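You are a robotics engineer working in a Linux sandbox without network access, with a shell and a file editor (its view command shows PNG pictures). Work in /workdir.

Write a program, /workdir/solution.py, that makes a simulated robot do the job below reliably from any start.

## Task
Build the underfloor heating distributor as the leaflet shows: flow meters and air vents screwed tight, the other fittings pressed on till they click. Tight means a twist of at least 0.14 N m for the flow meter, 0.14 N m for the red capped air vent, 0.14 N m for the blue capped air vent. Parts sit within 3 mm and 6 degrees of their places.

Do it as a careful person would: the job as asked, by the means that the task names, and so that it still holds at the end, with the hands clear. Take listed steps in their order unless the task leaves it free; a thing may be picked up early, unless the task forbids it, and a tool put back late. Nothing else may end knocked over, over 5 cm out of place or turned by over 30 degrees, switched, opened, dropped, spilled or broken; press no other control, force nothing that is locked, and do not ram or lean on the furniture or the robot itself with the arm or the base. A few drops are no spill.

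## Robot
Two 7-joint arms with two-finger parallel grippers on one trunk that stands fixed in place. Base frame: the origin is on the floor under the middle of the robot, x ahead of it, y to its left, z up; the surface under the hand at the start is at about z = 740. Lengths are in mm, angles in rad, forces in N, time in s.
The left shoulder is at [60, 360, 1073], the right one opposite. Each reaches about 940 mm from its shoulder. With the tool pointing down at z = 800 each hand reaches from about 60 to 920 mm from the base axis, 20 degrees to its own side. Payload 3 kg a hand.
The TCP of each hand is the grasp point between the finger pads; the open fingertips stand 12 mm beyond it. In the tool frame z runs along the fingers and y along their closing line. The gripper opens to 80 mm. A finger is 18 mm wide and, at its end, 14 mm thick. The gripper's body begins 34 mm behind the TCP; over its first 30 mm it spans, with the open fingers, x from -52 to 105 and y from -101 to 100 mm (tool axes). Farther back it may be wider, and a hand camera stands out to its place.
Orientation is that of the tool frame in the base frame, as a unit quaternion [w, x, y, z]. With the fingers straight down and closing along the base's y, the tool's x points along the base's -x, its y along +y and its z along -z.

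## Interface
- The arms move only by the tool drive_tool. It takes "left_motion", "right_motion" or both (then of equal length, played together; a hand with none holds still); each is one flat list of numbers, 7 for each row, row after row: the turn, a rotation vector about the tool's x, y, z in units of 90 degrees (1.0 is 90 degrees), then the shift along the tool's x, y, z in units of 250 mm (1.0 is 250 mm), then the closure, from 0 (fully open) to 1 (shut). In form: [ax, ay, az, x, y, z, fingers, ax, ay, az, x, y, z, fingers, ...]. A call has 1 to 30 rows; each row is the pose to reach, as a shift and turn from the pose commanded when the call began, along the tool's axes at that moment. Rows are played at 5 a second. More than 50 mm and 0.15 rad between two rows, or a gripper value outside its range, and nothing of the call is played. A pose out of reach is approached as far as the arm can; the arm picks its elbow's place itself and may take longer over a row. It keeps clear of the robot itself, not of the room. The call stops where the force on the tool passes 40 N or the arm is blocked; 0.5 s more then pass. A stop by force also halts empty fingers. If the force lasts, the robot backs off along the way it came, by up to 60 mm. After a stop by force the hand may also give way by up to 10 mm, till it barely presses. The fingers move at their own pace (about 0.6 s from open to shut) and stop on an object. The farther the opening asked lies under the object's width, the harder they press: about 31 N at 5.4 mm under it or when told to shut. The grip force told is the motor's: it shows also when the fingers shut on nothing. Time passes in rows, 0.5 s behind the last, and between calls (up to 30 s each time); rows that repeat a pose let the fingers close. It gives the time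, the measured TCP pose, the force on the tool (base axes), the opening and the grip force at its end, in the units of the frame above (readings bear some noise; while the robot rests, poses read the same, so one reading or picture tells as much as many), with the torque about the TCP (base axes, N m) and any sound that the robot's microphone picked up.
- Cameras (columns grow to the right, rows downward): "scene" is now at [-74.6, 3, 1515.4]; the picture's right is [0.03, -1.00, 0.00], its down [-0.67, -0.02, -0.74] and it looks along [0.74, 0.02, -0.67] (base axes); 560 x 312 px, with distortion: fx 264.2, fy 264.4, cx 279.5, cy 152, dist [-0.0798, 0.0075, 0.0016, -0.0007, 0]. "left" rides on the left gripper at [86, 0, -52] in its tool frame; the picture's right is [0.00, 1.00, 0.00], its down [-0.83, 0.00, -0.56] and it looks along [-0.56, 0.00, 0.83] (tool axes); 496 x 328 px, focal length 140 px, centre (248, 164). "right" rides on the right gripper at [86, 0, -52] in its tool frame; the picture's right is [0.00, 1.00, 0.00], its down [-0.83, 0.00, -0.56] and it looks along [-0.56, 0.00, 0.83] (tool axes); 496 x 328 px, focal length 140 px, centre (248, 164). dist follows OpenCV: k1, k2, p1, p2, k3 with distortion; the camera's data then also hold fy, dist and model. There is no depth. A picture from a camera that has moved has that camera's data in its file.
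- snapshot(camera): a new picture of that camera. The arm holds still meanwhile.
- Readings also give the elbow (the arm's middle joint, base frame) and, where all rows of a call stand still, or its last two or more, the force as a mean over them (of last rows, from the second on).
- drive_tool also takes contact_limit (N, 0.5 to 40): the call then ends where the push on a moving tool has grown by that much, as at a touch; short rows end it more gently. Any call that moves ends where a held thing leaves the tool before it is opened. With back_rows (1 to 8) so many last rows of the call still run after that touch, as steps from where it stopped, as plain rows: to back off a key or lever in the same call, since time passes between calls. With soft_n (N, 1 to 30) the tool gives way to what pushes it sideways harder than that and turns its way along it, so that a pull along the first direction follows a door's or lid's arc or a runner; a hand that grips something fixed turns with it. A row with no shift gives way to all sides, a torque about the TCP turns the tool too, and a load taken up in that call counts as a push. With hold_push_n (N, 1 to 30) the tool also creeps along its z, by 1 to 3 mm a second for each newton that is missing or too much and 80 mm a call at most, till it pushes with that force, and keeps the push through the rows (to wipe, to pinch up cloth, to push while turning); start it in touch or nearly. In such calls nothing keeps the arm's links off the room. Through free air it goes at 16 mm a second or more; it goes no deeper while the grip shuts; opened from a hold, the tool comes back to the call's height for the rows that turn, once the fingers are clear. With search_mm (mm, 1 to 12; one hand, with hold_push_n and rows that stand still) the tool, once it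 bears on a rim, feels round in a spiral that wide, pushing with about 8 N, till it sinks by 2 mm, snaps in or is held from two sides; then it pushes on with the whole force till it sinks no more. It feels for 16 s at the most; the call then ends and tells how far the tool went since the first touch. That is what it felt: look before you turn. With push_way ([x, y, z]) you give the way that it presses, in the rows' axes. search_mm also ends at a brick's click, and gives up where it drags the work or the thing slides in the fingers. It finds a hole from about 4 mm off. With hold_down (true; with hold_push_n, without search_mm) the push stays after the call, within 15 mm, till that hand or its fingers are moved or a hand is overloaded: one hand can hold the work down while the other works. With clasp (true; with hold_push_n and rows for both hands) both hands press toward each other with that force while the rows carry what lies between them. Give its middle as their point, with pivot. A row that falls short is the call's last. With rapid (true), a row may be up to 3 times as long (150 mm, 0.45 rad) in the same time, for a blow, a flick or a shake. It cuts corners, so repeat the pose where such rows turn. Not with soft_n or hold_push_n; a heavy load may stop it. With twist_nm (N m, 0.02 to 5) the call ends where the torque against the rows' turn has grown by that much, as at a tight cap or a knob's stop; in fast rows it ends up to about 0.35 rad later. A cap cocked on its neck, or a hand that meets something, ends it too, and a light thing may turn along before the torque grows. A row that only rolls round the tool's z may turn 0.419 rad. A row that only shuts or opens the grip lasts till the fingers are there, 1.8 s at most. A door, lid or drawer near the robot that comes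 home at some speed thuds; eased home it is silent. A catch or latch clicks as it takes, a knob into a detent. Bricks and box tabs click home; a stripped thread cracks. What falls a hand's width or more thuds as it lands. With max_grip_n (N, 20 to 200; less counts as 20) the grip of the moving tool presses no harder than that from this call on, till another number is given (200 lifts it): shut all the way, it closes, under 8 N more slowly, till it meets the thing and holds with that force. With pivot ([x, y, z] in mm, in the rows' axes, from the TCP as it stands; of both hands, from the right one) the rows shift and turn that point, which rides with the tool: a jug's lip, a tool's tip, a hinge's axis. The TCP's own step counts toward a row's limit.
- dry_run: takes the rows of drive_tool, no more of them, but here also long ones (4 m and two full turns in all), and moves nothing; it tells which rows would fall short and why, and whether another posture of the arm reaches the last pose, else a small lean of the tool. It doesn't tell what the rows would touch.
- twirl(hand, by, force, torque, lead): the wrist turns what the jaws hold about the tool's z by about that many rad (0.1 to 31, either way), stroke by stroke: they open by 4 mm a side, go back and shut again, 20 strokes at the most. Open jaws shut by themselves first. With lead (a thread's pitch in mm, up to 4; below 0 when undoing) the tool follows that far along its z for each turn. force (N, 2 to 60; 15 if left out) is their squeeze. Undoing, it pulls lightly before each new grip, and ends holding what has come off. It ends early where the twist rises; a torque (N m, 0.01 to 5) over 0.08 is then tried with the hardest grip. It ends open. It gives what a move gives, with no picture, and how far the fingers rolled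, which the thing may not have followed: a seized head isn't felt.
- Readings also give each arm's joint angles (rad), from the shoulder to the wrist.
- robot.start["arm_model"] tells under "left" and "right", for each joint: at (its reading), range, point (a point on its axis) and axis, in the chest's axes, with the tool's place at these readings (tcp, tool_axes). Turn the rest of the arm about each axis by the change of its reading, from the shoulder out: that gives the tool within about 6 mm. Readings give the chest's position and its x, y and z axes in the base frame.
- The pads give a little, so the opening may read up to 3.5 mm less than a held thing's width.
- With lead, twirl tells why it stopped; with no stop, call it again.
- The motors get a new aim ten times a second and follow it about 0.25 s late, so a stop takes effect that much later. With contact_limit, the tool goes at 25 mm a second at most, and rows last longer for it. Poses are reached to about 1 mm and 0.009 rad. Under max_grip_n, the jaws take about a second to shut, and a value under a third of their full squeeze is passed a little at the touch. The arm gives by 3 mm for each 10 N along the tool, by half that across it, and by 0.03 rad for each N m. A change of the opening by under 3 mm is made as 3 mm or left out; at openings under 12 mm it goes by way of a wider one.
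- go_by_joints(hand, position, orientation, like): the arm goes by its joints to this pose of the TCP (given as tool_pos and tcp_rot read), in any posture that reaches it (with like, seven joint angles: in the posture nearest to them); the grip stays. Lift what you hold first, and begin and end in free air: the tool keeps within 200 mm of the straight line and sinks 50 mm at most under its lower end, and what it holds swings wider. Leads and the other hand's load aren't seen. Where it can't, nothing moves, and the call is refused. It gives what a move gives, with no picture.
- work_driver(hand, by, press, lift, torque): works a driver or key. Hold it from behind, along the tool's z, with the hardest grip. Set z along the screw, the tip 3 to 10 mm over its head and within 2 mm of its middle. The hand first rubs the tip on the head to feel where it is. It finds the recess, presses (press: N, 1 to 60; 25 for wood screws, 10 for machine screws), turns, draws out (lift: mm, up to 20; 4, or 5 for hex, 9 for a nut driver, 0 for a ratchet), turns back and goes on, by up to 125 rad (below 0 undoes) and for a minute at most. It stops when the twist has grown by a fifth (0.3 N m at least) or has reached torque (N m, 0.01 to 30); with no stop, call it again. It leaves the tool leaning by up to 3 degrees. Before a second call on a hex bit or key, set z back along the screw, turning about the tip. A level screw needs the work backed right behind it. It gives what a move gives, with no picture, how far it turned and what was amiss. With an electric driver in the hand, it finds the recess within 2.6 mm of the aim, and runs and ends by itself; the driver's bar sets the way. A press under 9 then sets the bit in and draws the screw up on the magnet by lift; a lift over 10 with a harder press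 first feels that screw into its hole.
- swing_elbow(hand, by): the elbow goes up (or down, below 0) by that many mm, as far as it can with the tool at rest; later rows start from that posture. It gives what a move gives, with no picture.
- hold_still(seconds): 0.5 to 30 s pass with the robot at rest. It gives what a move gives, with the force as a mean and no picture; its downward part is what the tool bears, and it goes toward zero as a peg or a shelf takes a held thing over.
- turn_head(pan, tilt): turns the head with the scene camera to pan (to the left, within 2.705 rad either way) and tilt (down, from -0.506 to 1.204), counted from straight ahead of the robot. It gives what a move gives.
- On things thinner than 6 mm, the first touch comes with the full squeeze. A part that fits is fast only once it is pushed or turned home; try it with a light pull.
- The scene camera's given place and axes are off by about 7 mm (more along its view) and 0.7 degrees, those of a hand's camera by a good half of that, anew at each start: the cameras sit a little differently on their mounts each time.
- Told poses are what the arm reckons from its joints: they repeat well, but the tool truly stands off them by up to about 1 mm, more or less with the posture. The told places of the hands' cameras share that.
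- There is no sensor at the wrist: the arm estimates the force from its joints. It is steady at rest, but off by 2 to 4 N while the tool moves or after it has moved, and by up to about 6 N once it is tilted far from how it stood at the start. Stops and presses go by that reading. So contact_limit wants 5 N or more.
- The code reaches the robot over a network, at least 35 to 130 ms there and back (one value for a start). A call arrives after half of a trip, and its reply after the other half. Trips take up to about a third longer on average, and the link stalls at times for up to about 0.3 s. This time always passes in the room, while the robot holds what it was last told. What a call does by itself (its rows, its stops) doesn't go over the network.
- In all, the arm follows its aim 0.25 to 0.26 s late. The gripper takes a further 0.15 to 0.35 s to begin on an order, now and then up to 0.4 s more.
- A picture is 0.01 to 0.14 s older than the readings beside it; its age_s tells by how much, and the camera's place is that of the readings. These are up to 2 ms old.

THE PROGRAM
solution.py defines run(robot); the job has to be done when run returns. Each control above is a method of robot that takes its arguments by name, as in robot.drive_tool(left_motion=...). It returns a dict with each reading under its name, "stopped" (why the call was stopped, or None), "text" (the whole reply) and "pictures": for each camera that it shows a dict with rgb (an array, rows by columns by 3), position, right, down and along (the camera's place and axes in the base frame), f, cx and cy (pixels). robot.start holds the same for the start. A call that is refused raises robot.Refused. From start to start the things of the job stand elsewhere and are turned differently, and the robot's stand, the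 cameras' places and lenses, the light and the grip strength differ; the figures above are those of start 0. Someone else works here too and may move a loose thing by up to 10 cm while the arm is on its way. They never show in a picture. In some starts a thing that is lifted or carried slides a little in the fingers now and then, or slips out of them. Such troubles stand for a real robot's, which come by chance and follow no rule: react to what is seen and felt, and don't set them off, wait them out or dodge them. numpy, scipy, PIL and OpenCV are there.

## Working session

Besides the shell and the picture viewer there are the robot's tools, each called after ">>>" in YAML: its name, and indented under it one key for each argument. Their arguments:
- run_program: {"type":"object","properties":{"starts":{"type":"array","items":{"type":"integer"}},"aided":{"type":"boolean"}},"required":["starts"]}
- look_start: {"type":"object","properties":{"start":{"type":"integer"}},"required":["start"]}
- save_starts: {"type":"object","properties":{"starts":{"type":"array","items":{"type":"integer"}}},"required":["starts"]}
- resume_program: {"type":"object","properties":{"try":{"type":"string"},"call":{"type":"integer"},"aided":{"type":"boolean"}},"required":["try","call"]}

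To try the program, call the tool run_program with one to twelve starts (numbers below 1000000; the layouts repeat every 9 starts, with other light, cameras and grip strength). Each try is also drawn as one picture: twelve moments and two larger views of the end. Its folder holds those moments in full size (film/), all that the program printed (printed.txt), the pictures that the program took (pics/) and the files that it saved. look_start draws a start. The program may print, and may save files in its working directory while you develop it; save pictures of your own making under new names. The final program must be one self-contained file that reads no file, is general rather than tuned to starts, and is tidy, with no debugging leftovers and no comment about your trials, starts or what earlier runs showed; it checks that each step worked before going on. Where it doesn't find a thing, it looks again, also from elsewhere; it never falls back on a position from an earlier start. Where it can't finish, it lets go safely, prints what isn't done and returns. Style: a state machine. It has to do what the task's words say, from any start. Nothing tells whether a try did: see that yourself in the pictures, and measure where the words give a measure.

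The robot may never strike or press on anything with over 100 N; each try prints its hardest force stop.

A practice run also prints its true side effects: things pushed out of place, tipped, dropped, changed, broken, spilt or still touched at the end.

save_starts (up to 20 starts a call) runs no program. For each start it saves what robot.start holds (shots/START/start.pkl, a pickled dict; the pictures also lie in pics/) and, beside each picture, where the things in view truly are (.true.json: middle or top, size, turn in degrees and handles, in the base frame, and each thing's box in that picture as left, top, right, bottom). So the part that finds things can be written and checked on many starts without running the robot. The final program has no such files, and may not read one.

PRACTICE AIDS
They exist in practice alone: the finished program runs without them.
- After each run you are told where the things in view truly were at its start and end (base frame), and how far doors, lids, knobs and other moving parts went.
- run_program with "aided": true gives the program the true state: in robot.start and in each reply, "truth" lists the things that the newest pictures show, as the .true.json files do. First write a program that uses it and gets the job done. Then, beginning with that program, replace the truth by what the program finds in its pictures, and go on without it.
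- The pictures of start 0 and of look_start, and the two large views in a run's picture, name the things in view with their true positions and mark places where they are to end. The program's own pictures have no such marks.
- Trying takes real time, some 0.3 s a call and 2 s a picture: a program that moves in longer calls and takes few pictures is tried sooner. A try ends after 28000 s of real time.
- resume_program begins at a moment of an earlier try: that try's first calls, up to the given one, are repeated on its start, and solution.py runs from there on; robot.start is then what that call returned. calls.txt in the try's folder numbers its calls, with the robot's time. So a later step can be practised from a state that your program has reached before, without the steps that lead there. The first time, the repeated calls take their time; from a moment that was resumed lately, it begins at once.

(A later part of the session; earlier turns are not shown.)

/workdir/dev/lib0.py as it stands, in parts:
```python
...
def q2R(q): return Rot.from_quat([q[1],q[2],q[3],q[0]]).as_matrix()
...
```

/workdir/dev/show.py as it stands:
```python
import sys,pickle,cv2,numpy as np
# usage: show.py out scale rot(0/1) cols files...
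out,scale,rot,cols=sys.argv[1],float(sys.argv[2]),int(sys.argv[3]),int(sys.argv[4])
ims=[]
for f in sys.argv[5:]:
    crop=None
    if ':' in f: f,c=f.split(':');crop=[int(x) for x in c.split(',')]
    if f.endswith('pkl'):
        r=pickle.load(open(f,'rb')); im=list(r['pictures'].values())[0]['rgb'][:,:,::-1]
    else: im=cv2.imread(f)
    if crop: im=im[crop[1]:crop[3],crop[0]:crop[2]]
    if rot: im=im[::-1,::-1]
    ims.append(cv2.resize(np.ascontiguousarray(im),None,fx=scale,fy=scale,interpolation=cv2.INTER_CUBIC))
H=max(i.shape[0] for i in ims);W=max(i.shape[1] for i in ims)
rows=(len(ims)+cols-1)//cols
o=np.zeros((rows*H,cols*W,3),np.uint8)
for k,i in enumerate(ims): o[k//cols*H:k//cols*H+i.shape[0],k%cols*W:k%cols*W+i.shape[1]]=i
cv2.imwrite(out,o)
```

View /workdir/v/a.png

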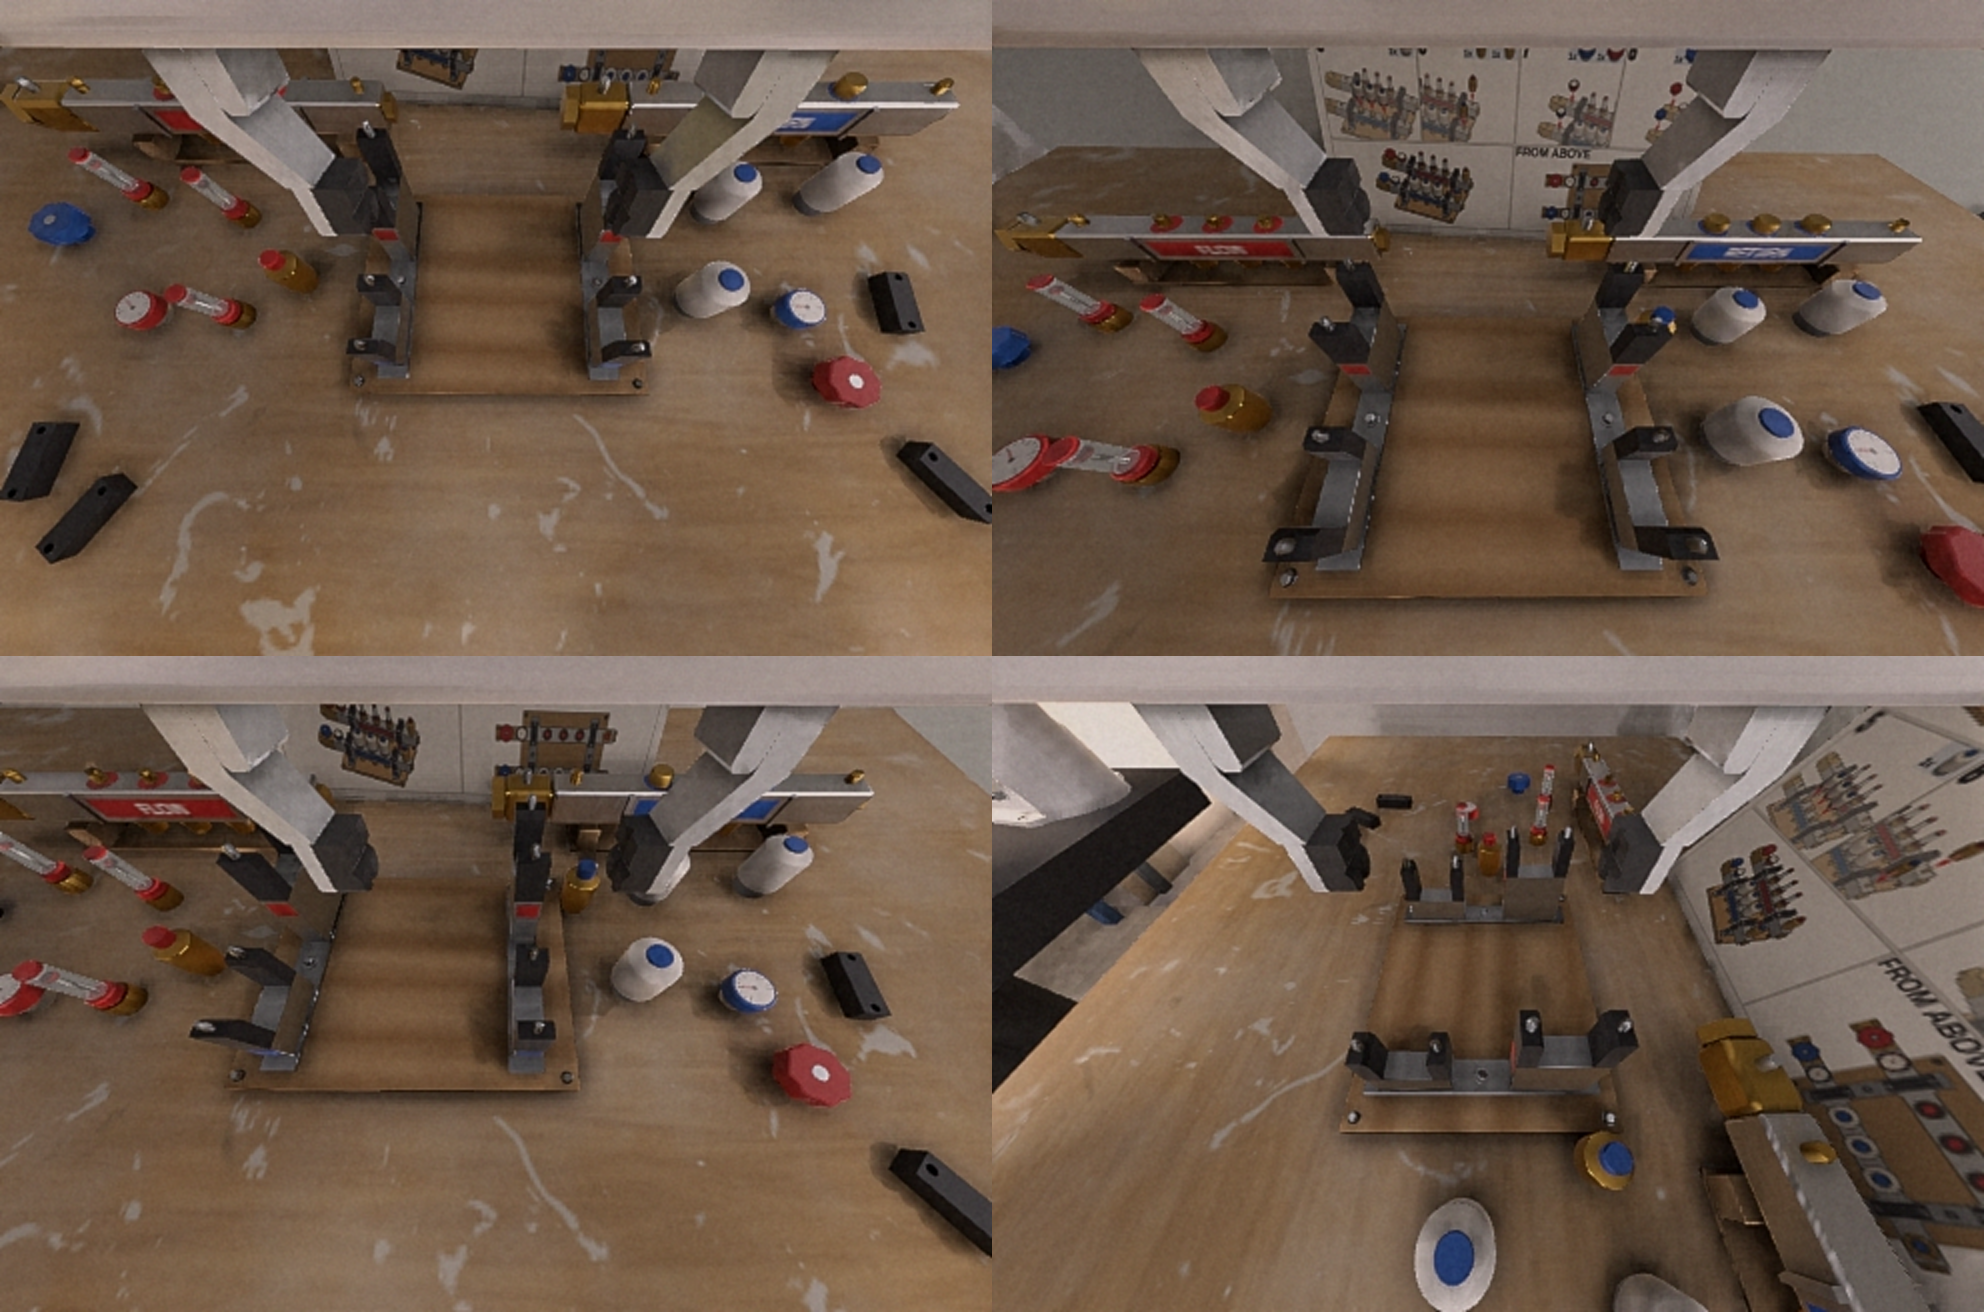

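View /workdir/v/b.png

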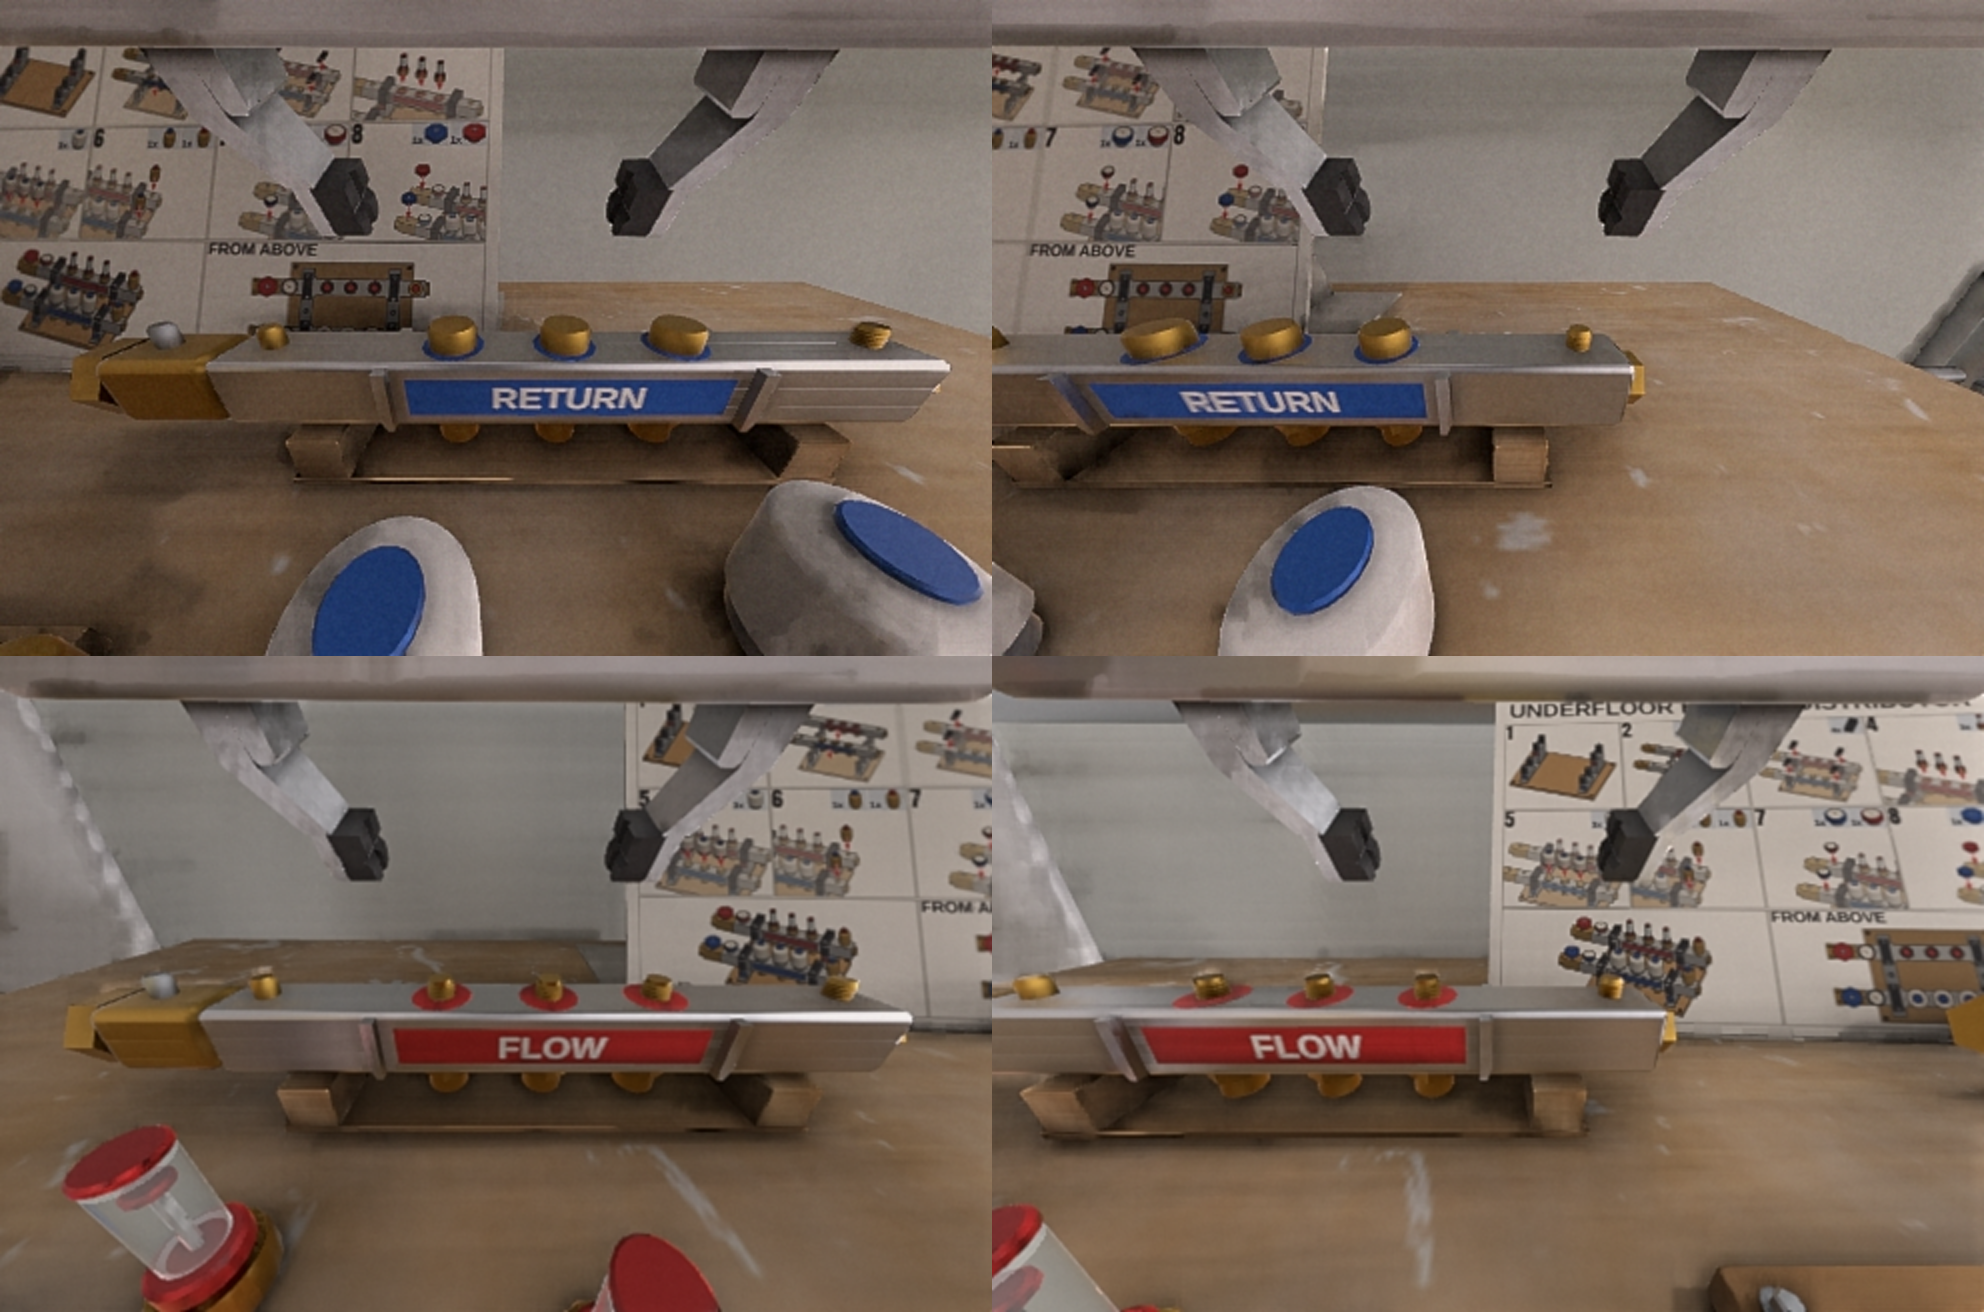

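```bash
cd /workdir; R=runs/005_start0; python3 dev/show.py v/a.png 3 1 3 $R/r17.pkl:148,60,348,240 $R/r18.pkl:148,60,348,240 $R/r19.pkl:148,60,348,240 $R/r20.pkl:148,60,348,240 $R/r21.pkl:148,60,348,240 $R/l38.pkl:148,60,348,240 $R/l39.pkl:148,60,348,240 $R/l40.pkl:148,60,348,240 $R/l41.pkl:148,60,348,240
```

```text
(no output)
```

View /workdir/v/a.png

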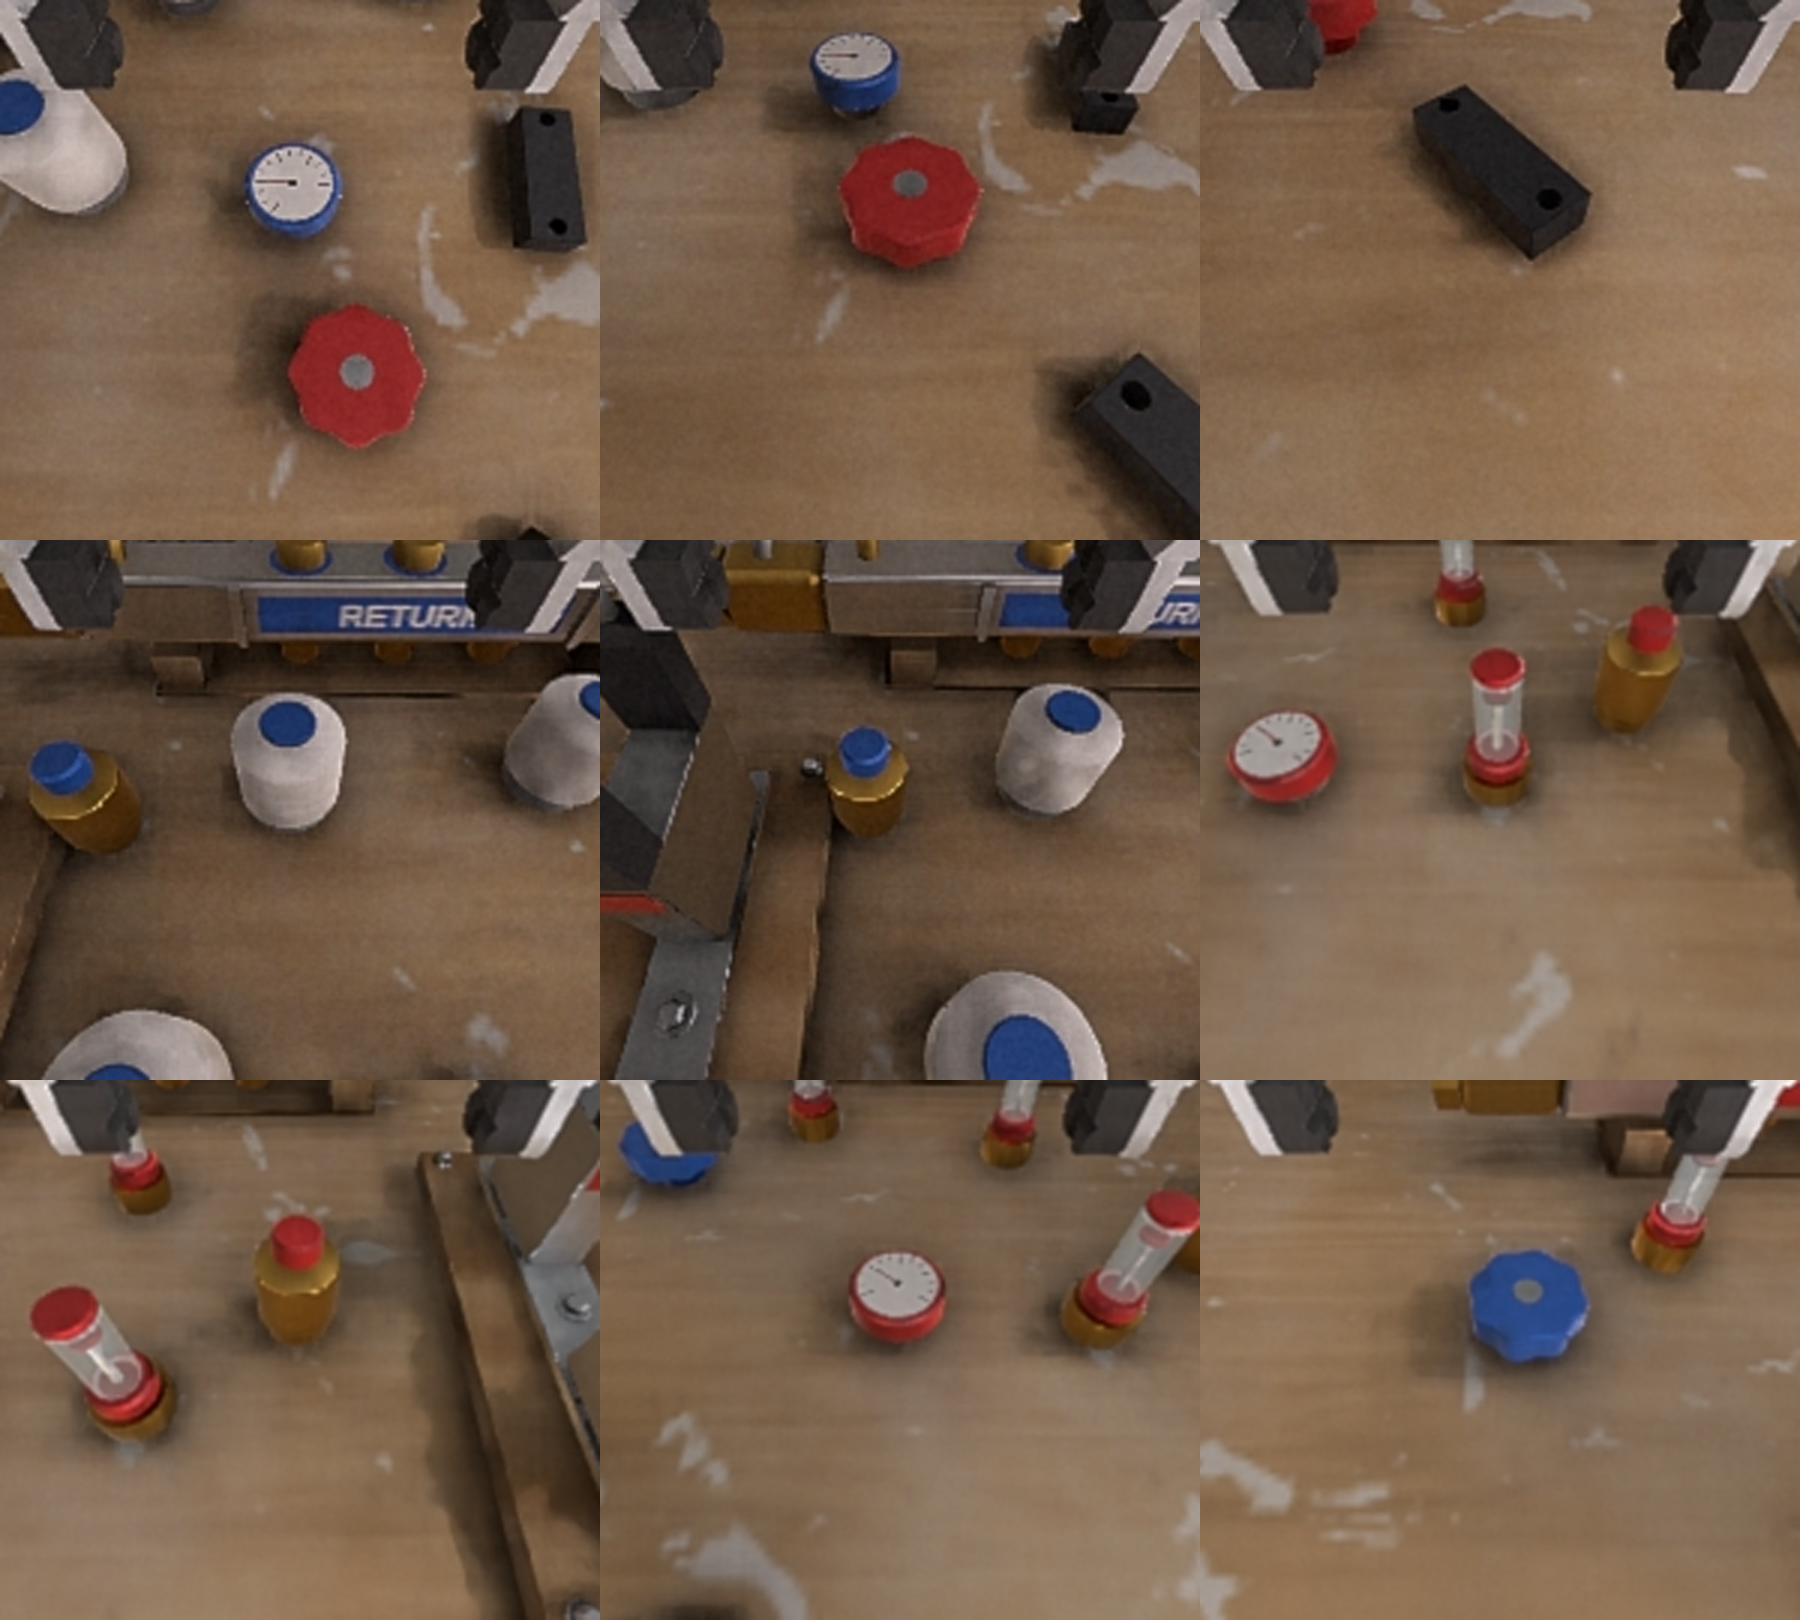

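View /workdir/runs/005_start0/film.png

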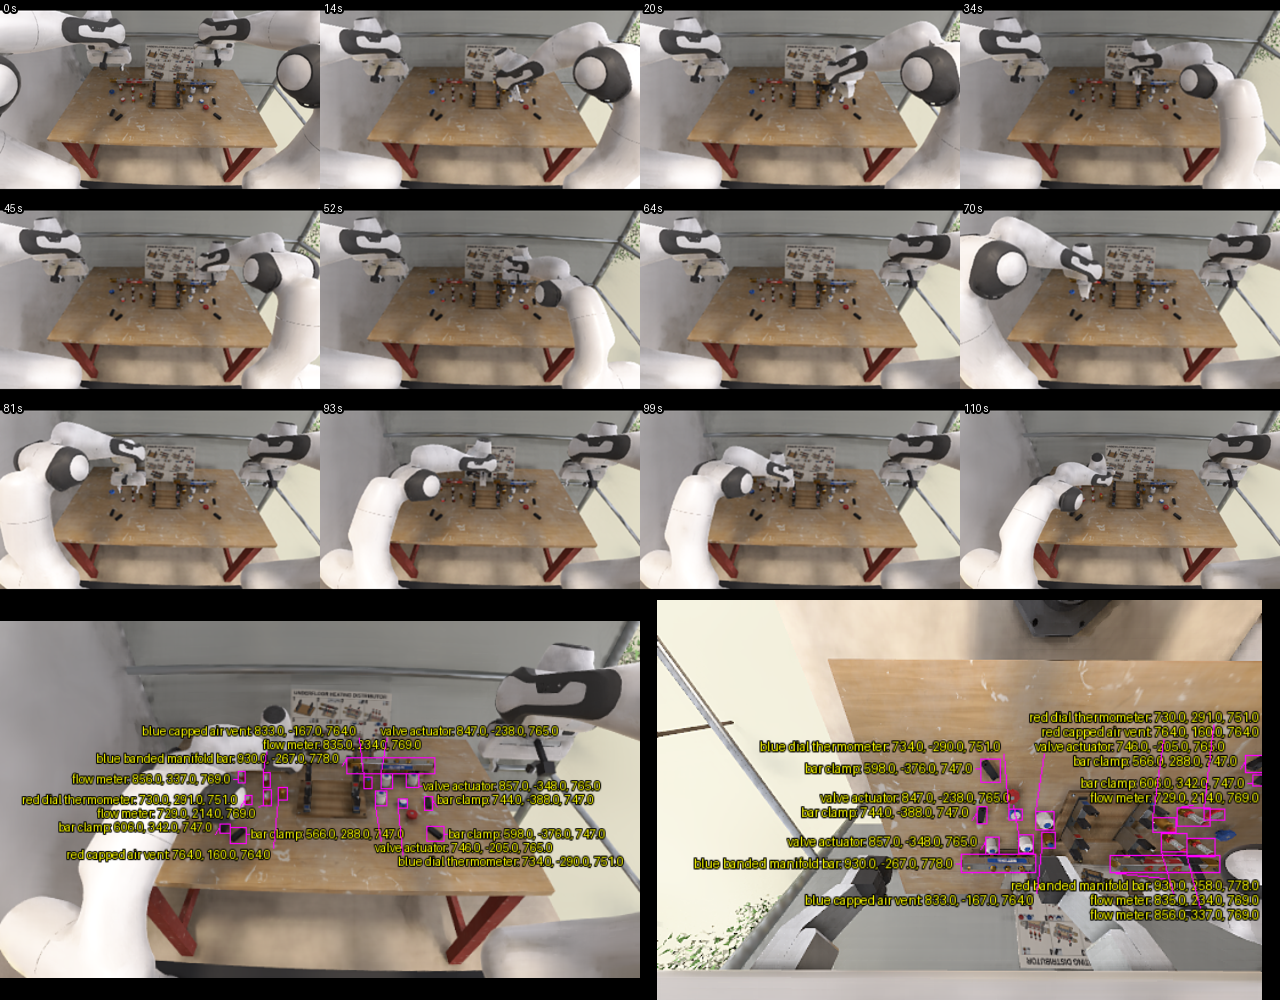

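```bash
cd /workdir; ls runs/005_start0/film runs/005_start0/pics | head -30; python3 -c "
import cv2,glob
for f in sorted(glob.glob('runs/005_start0/film/*'))[:2]: print(f,cv2.imread(f).shape)"; grep -A12 "err \[-\?[0-9][0-9]" runs/005_start0/printed.txt | head -30
```

```text
runs/005_start0/film:
00_0s.png
01_14s.png
02_20s.png
03_34s.png
04_45s.png
05_52s.png
06_64s.png
07_70s.png
08_81s.png
09_93s.png
10_99s.png
11_110s.png

runs/005_start0/pics:
000_left.json
000_left.png
000_right.json
000_right.png
000_scene.json
000_scene.png
003_right.json
003_right.png
006_right.json
006_right.png
008_right.json
008_right.png
011_right.json
011_right.png
013_right.json
runs/005_start0/film/00_0s.png (400, 640, 3)
runs/005_start0/film/01_14s.png (400, 640, 3)
```

```bash
cd /workdir; python3 dev/show.py v/a.png 2.1 0 3 $(for i in 0 1 2 3 4 5 6 7 8 9 10 12 13 15 17; do echo shots/$i/pics/000_scene.png:130,50,430,210; done)
```

```text
(no output)
```

View /workdir/v/a.png

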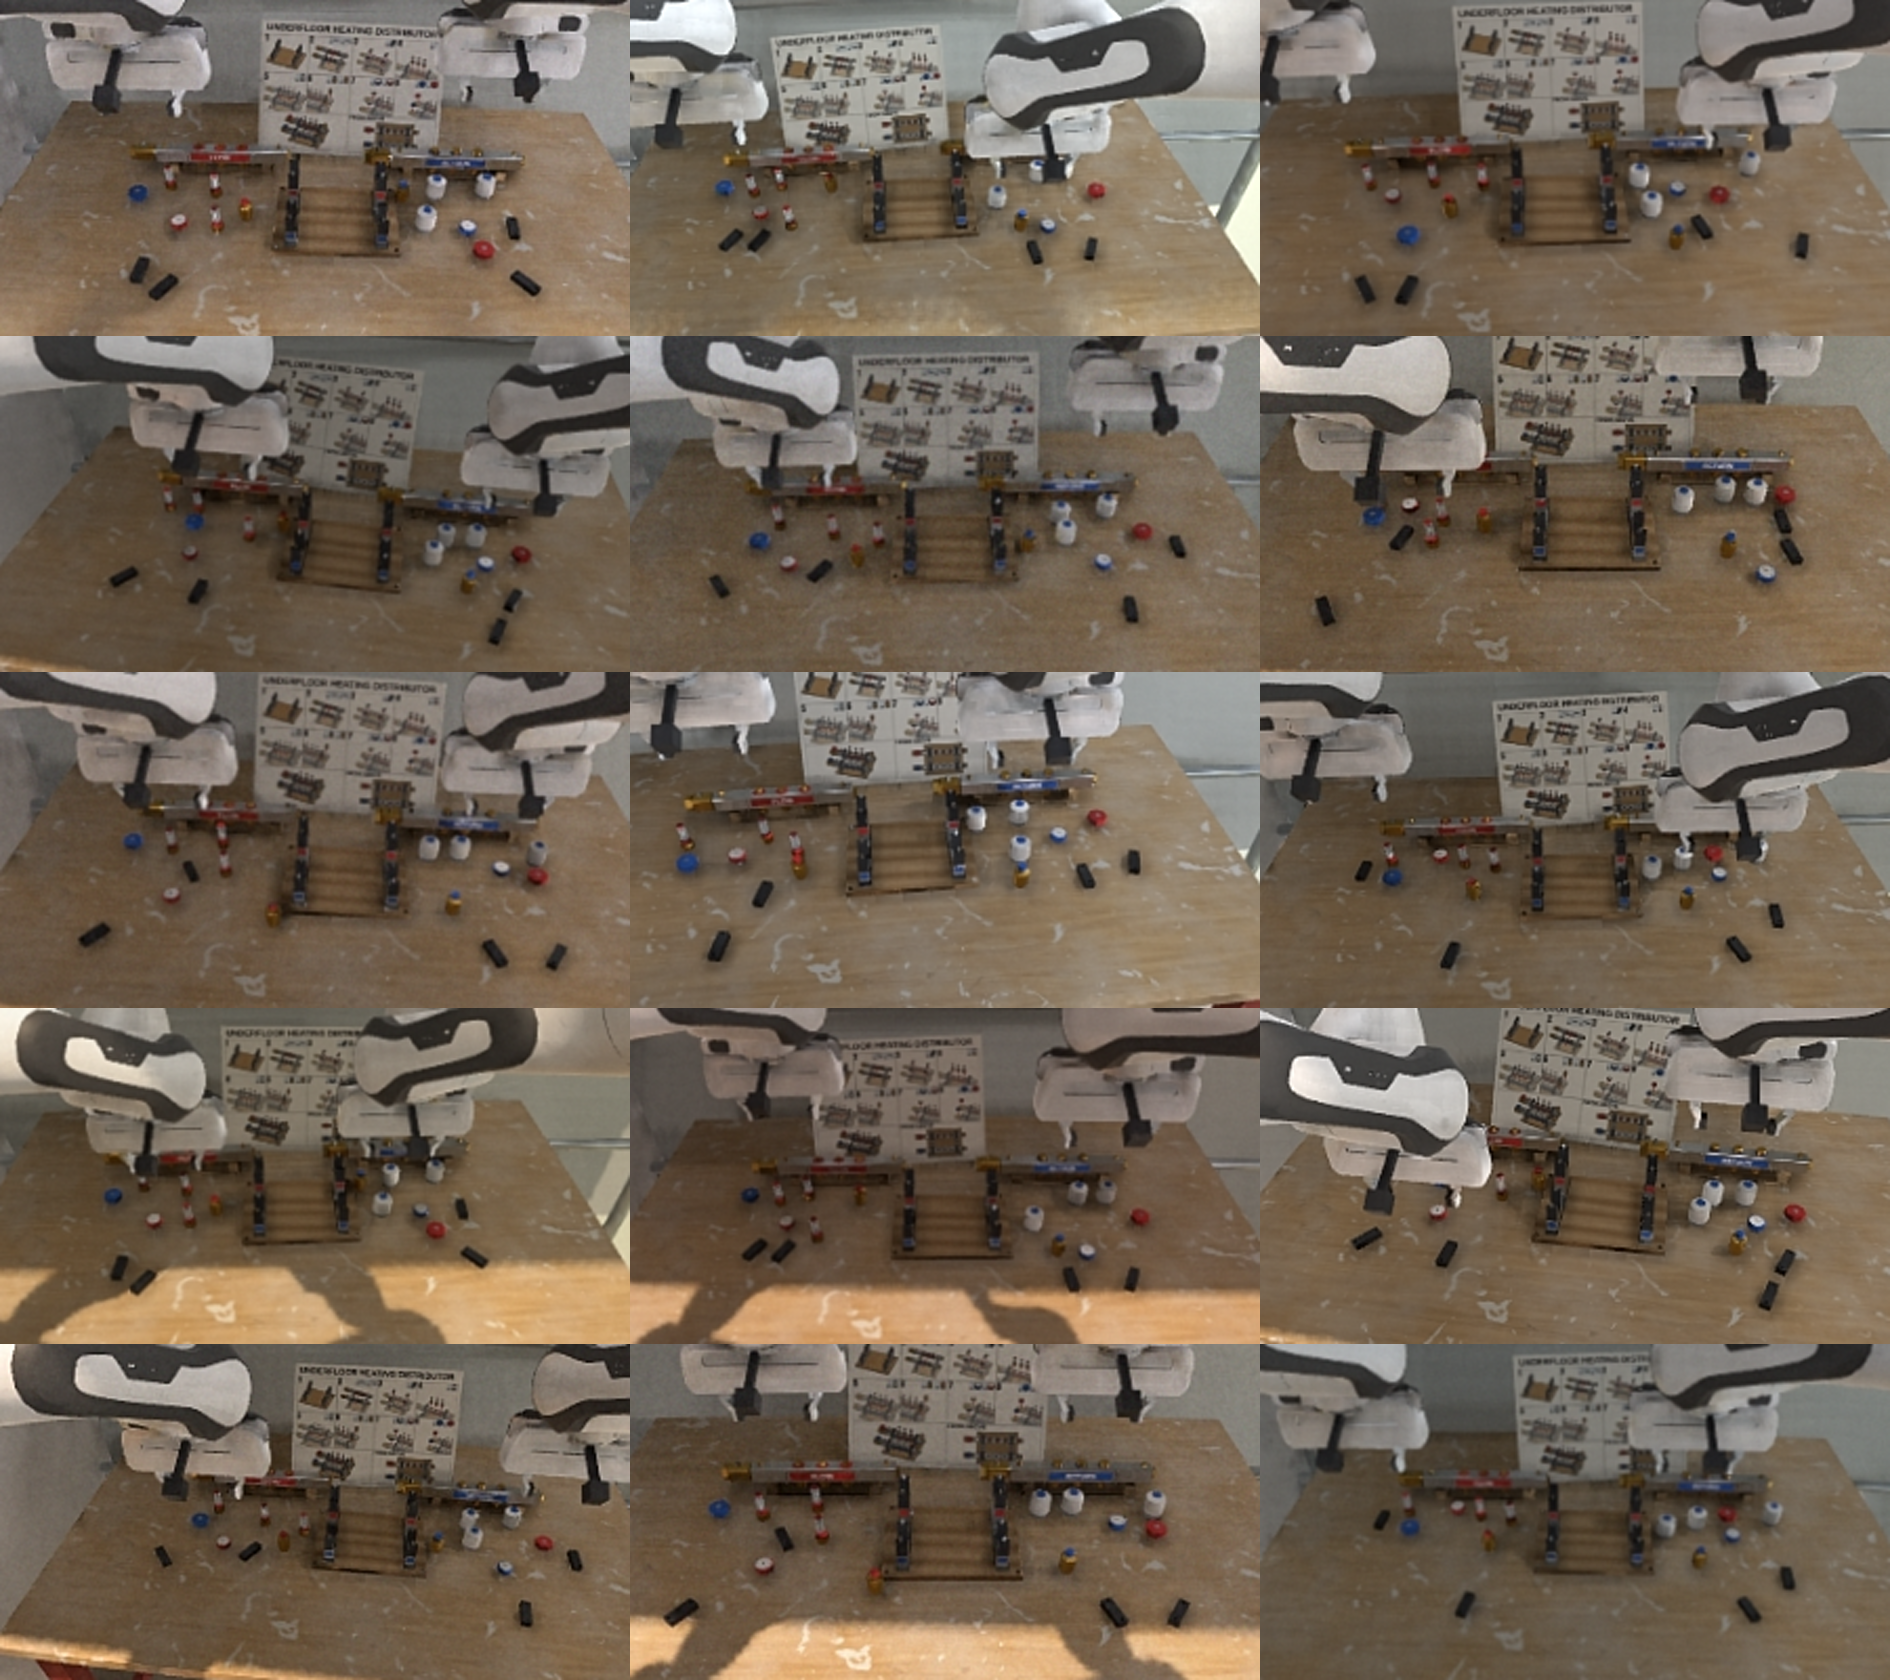

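```bash
cd /workdir; cat > dev/t1.py <<'EOF'
import pickle,glob,numpy as np,sys
sys.path.insert(0,'dev')
from lib0 import *
np.set_printoptions(precision=4,suppress=True,linewidth=200)
for h in ('right','left'):
    A=[]
    for f in sorted(glob.glob('runs/005_start0/%s*.pkl'%h[0])):
        r=pickle.load(open(f,'rb'));p=r['pictures'][h];s=r['state']
        R=q2R(s[h+'_tcp_rot']);t=np.array(s[h+'_tool_pos'])
        C=np.stack([p['right'],p['down'],p['along']],1)
        A.append(np.r_[R.T@(p['position']-t),Rot.from_matrix(R.T@C).as_rotvec(),p['f']])
    A=np.array(A);print(A.mean(0),A.std(0)); print(A[:8])
for s in range(6):
    S=pickle.load(open(f'shots/{s}/start.pkl','rb'))
    for h in ('left','right'):
        p=S['pictures'][h];R=q2R(S[h+'_tcp_rot']);t=np.array(S[h+'_tool_pos']);C=np.stack([p['right'],p['down'],p['along']],1)
        print(s,h,R.T@(p['position']-t),Rot.from_matrix(R.T@C).as_rotvec(),p['f'],p['cx'],p['cy'],p.get('dist'))
EOF
python3 dev/t1.py; python3 dev/show.py v/a.png 1 1 4 $(for i in 0 1 2 3 4 5 9 10; do echo shots/$i/pics/000_left.png shots/$i/pics/000_right.png; done)
```

```text
[ 86.4405  -0.1681 -51.7406  -0.468   -0.4679   1.5188 140.1   ] [0.179  0.2475 0.2148 0.001  0.0011 0.0007 0.    ]
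[[ 86.3967  -0.1271 -51.9729  -0.467   -0.4684   1.5192 140.1   ]
 [ 86.5732  -0.2181 -51.7775  -0.4684  -0.466    1.5174 140.1   ]
 [ 86.2898   0.3635 -51.8213  -0.468   -0.4648   1.5196 140.1   ]
 [ 86.5289  -0.1931 -51.5749  -0.4678  -0.4686   1.5179 140.1   ]
 [ 86.3383   0.0485 -51.6272  -0.4685  -0.4681   1.5186 140.1   ]
 [ 86.1309  -0.2937 -51.667   -0.4686  -0.4677   1.5188 140.1   ]
 [ 86.4946  -0.1654 -51.6453  -0.4679  -0.4677   1.5193 140.1   ]
 [ 86.3166  -0.5309 -51.7213  -0.468   -0.4684   1.5194 140.1   ]]
[ 86.9777   0.2192 -52.0281  -0.4685  -0.468    1.5184 140.1   ] [0.3302 0.4989 0.2538 0.0009 0.001  0.0006 0.    ]
[[ 87.       0.2    -52.1     -0.4684  -0.4675   1.5184 140.1   ]
 [ 86.0553   0.6564 -52.0436  -0.4675  -0.4669   1.5185 140.1   ]
 [ 86.8268  -0.8732 -51.8217  -0.4682  -0.4674   1.5185 140.1   ]
 [ 86.9304  -0.9909 -52.056   -0.4679  -0.4675   1.5175 140.1   ]
 [ 86.5523   0.71   -51.8598  -0.4663  -0.468    1.5191 140.1   ]
 [ 87.1993   0.5864 -51.9979  -0.4685  -0.4682   1.519  140.1   ]
 [ 87.3221   0.2124 -52.0788  -0.4692  -0.4683   1.519  140.1   ]
 [ 86.9953   0.5556 -51.4123  -0.4682  -0.4692   1.5185 140.1   ]]
0 left [ 87.2   0.2 -51.7] [-0.4684 -0.4677  1.5184] 140.1 248.0 164.0 None
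0 right [ 86.0966  -0.2    -51.7723] [-0.4675 -0.4675  1.5175] 140.1 248.0 164.0 None
1 left [ 86.7   1.2 -51.9] [-0.4668 -0.4663  1.519 ] 140.1 248.0 164.0 None
1 right [ 86.6   0.  -51.6] [-0.4667 -0.467   1.5189] 140.1 248.0 164.0 None
2 left [ 85.1997  -0.2742 -51.8997] [-0.4699 -0.469   1.5191] 140.1 248.0 164.0 None
2 right [ 86.5   0.  -51.8] [-0.4688 -0.4697  1.5195] 140.1 248.0 164.0 None
3 left [ 87.1   0.3 -51.8] [-0.4662 -0.4685  1.5181] 140.1 248.0 164.0 None
3 right [ 86.2  -0.3 -51.7] [-0.466  -0.4683  1.5189] 140.1 248.0 164.0 None
4 left [ 86.5   0.7 -51.8] [-0.4651 -0.4689  1.5205] 140.1 248.0 164.0 None
4 right [ 86.8004   0.1264 -51.8   ] [-0.4657 -0.469   1.5194] 140.1 248.0 164.0 None
5 left [ 87.3008   0.3254 -51.6   ] [-0.4672 -0.4687  1.5174] 140.1 248.0 164.0 None
5 right [ 86.5992  -0.4732 -51.5   ] [-0.4677 -0.4689  1.5169] 140.1 248.0 164.0 None
```

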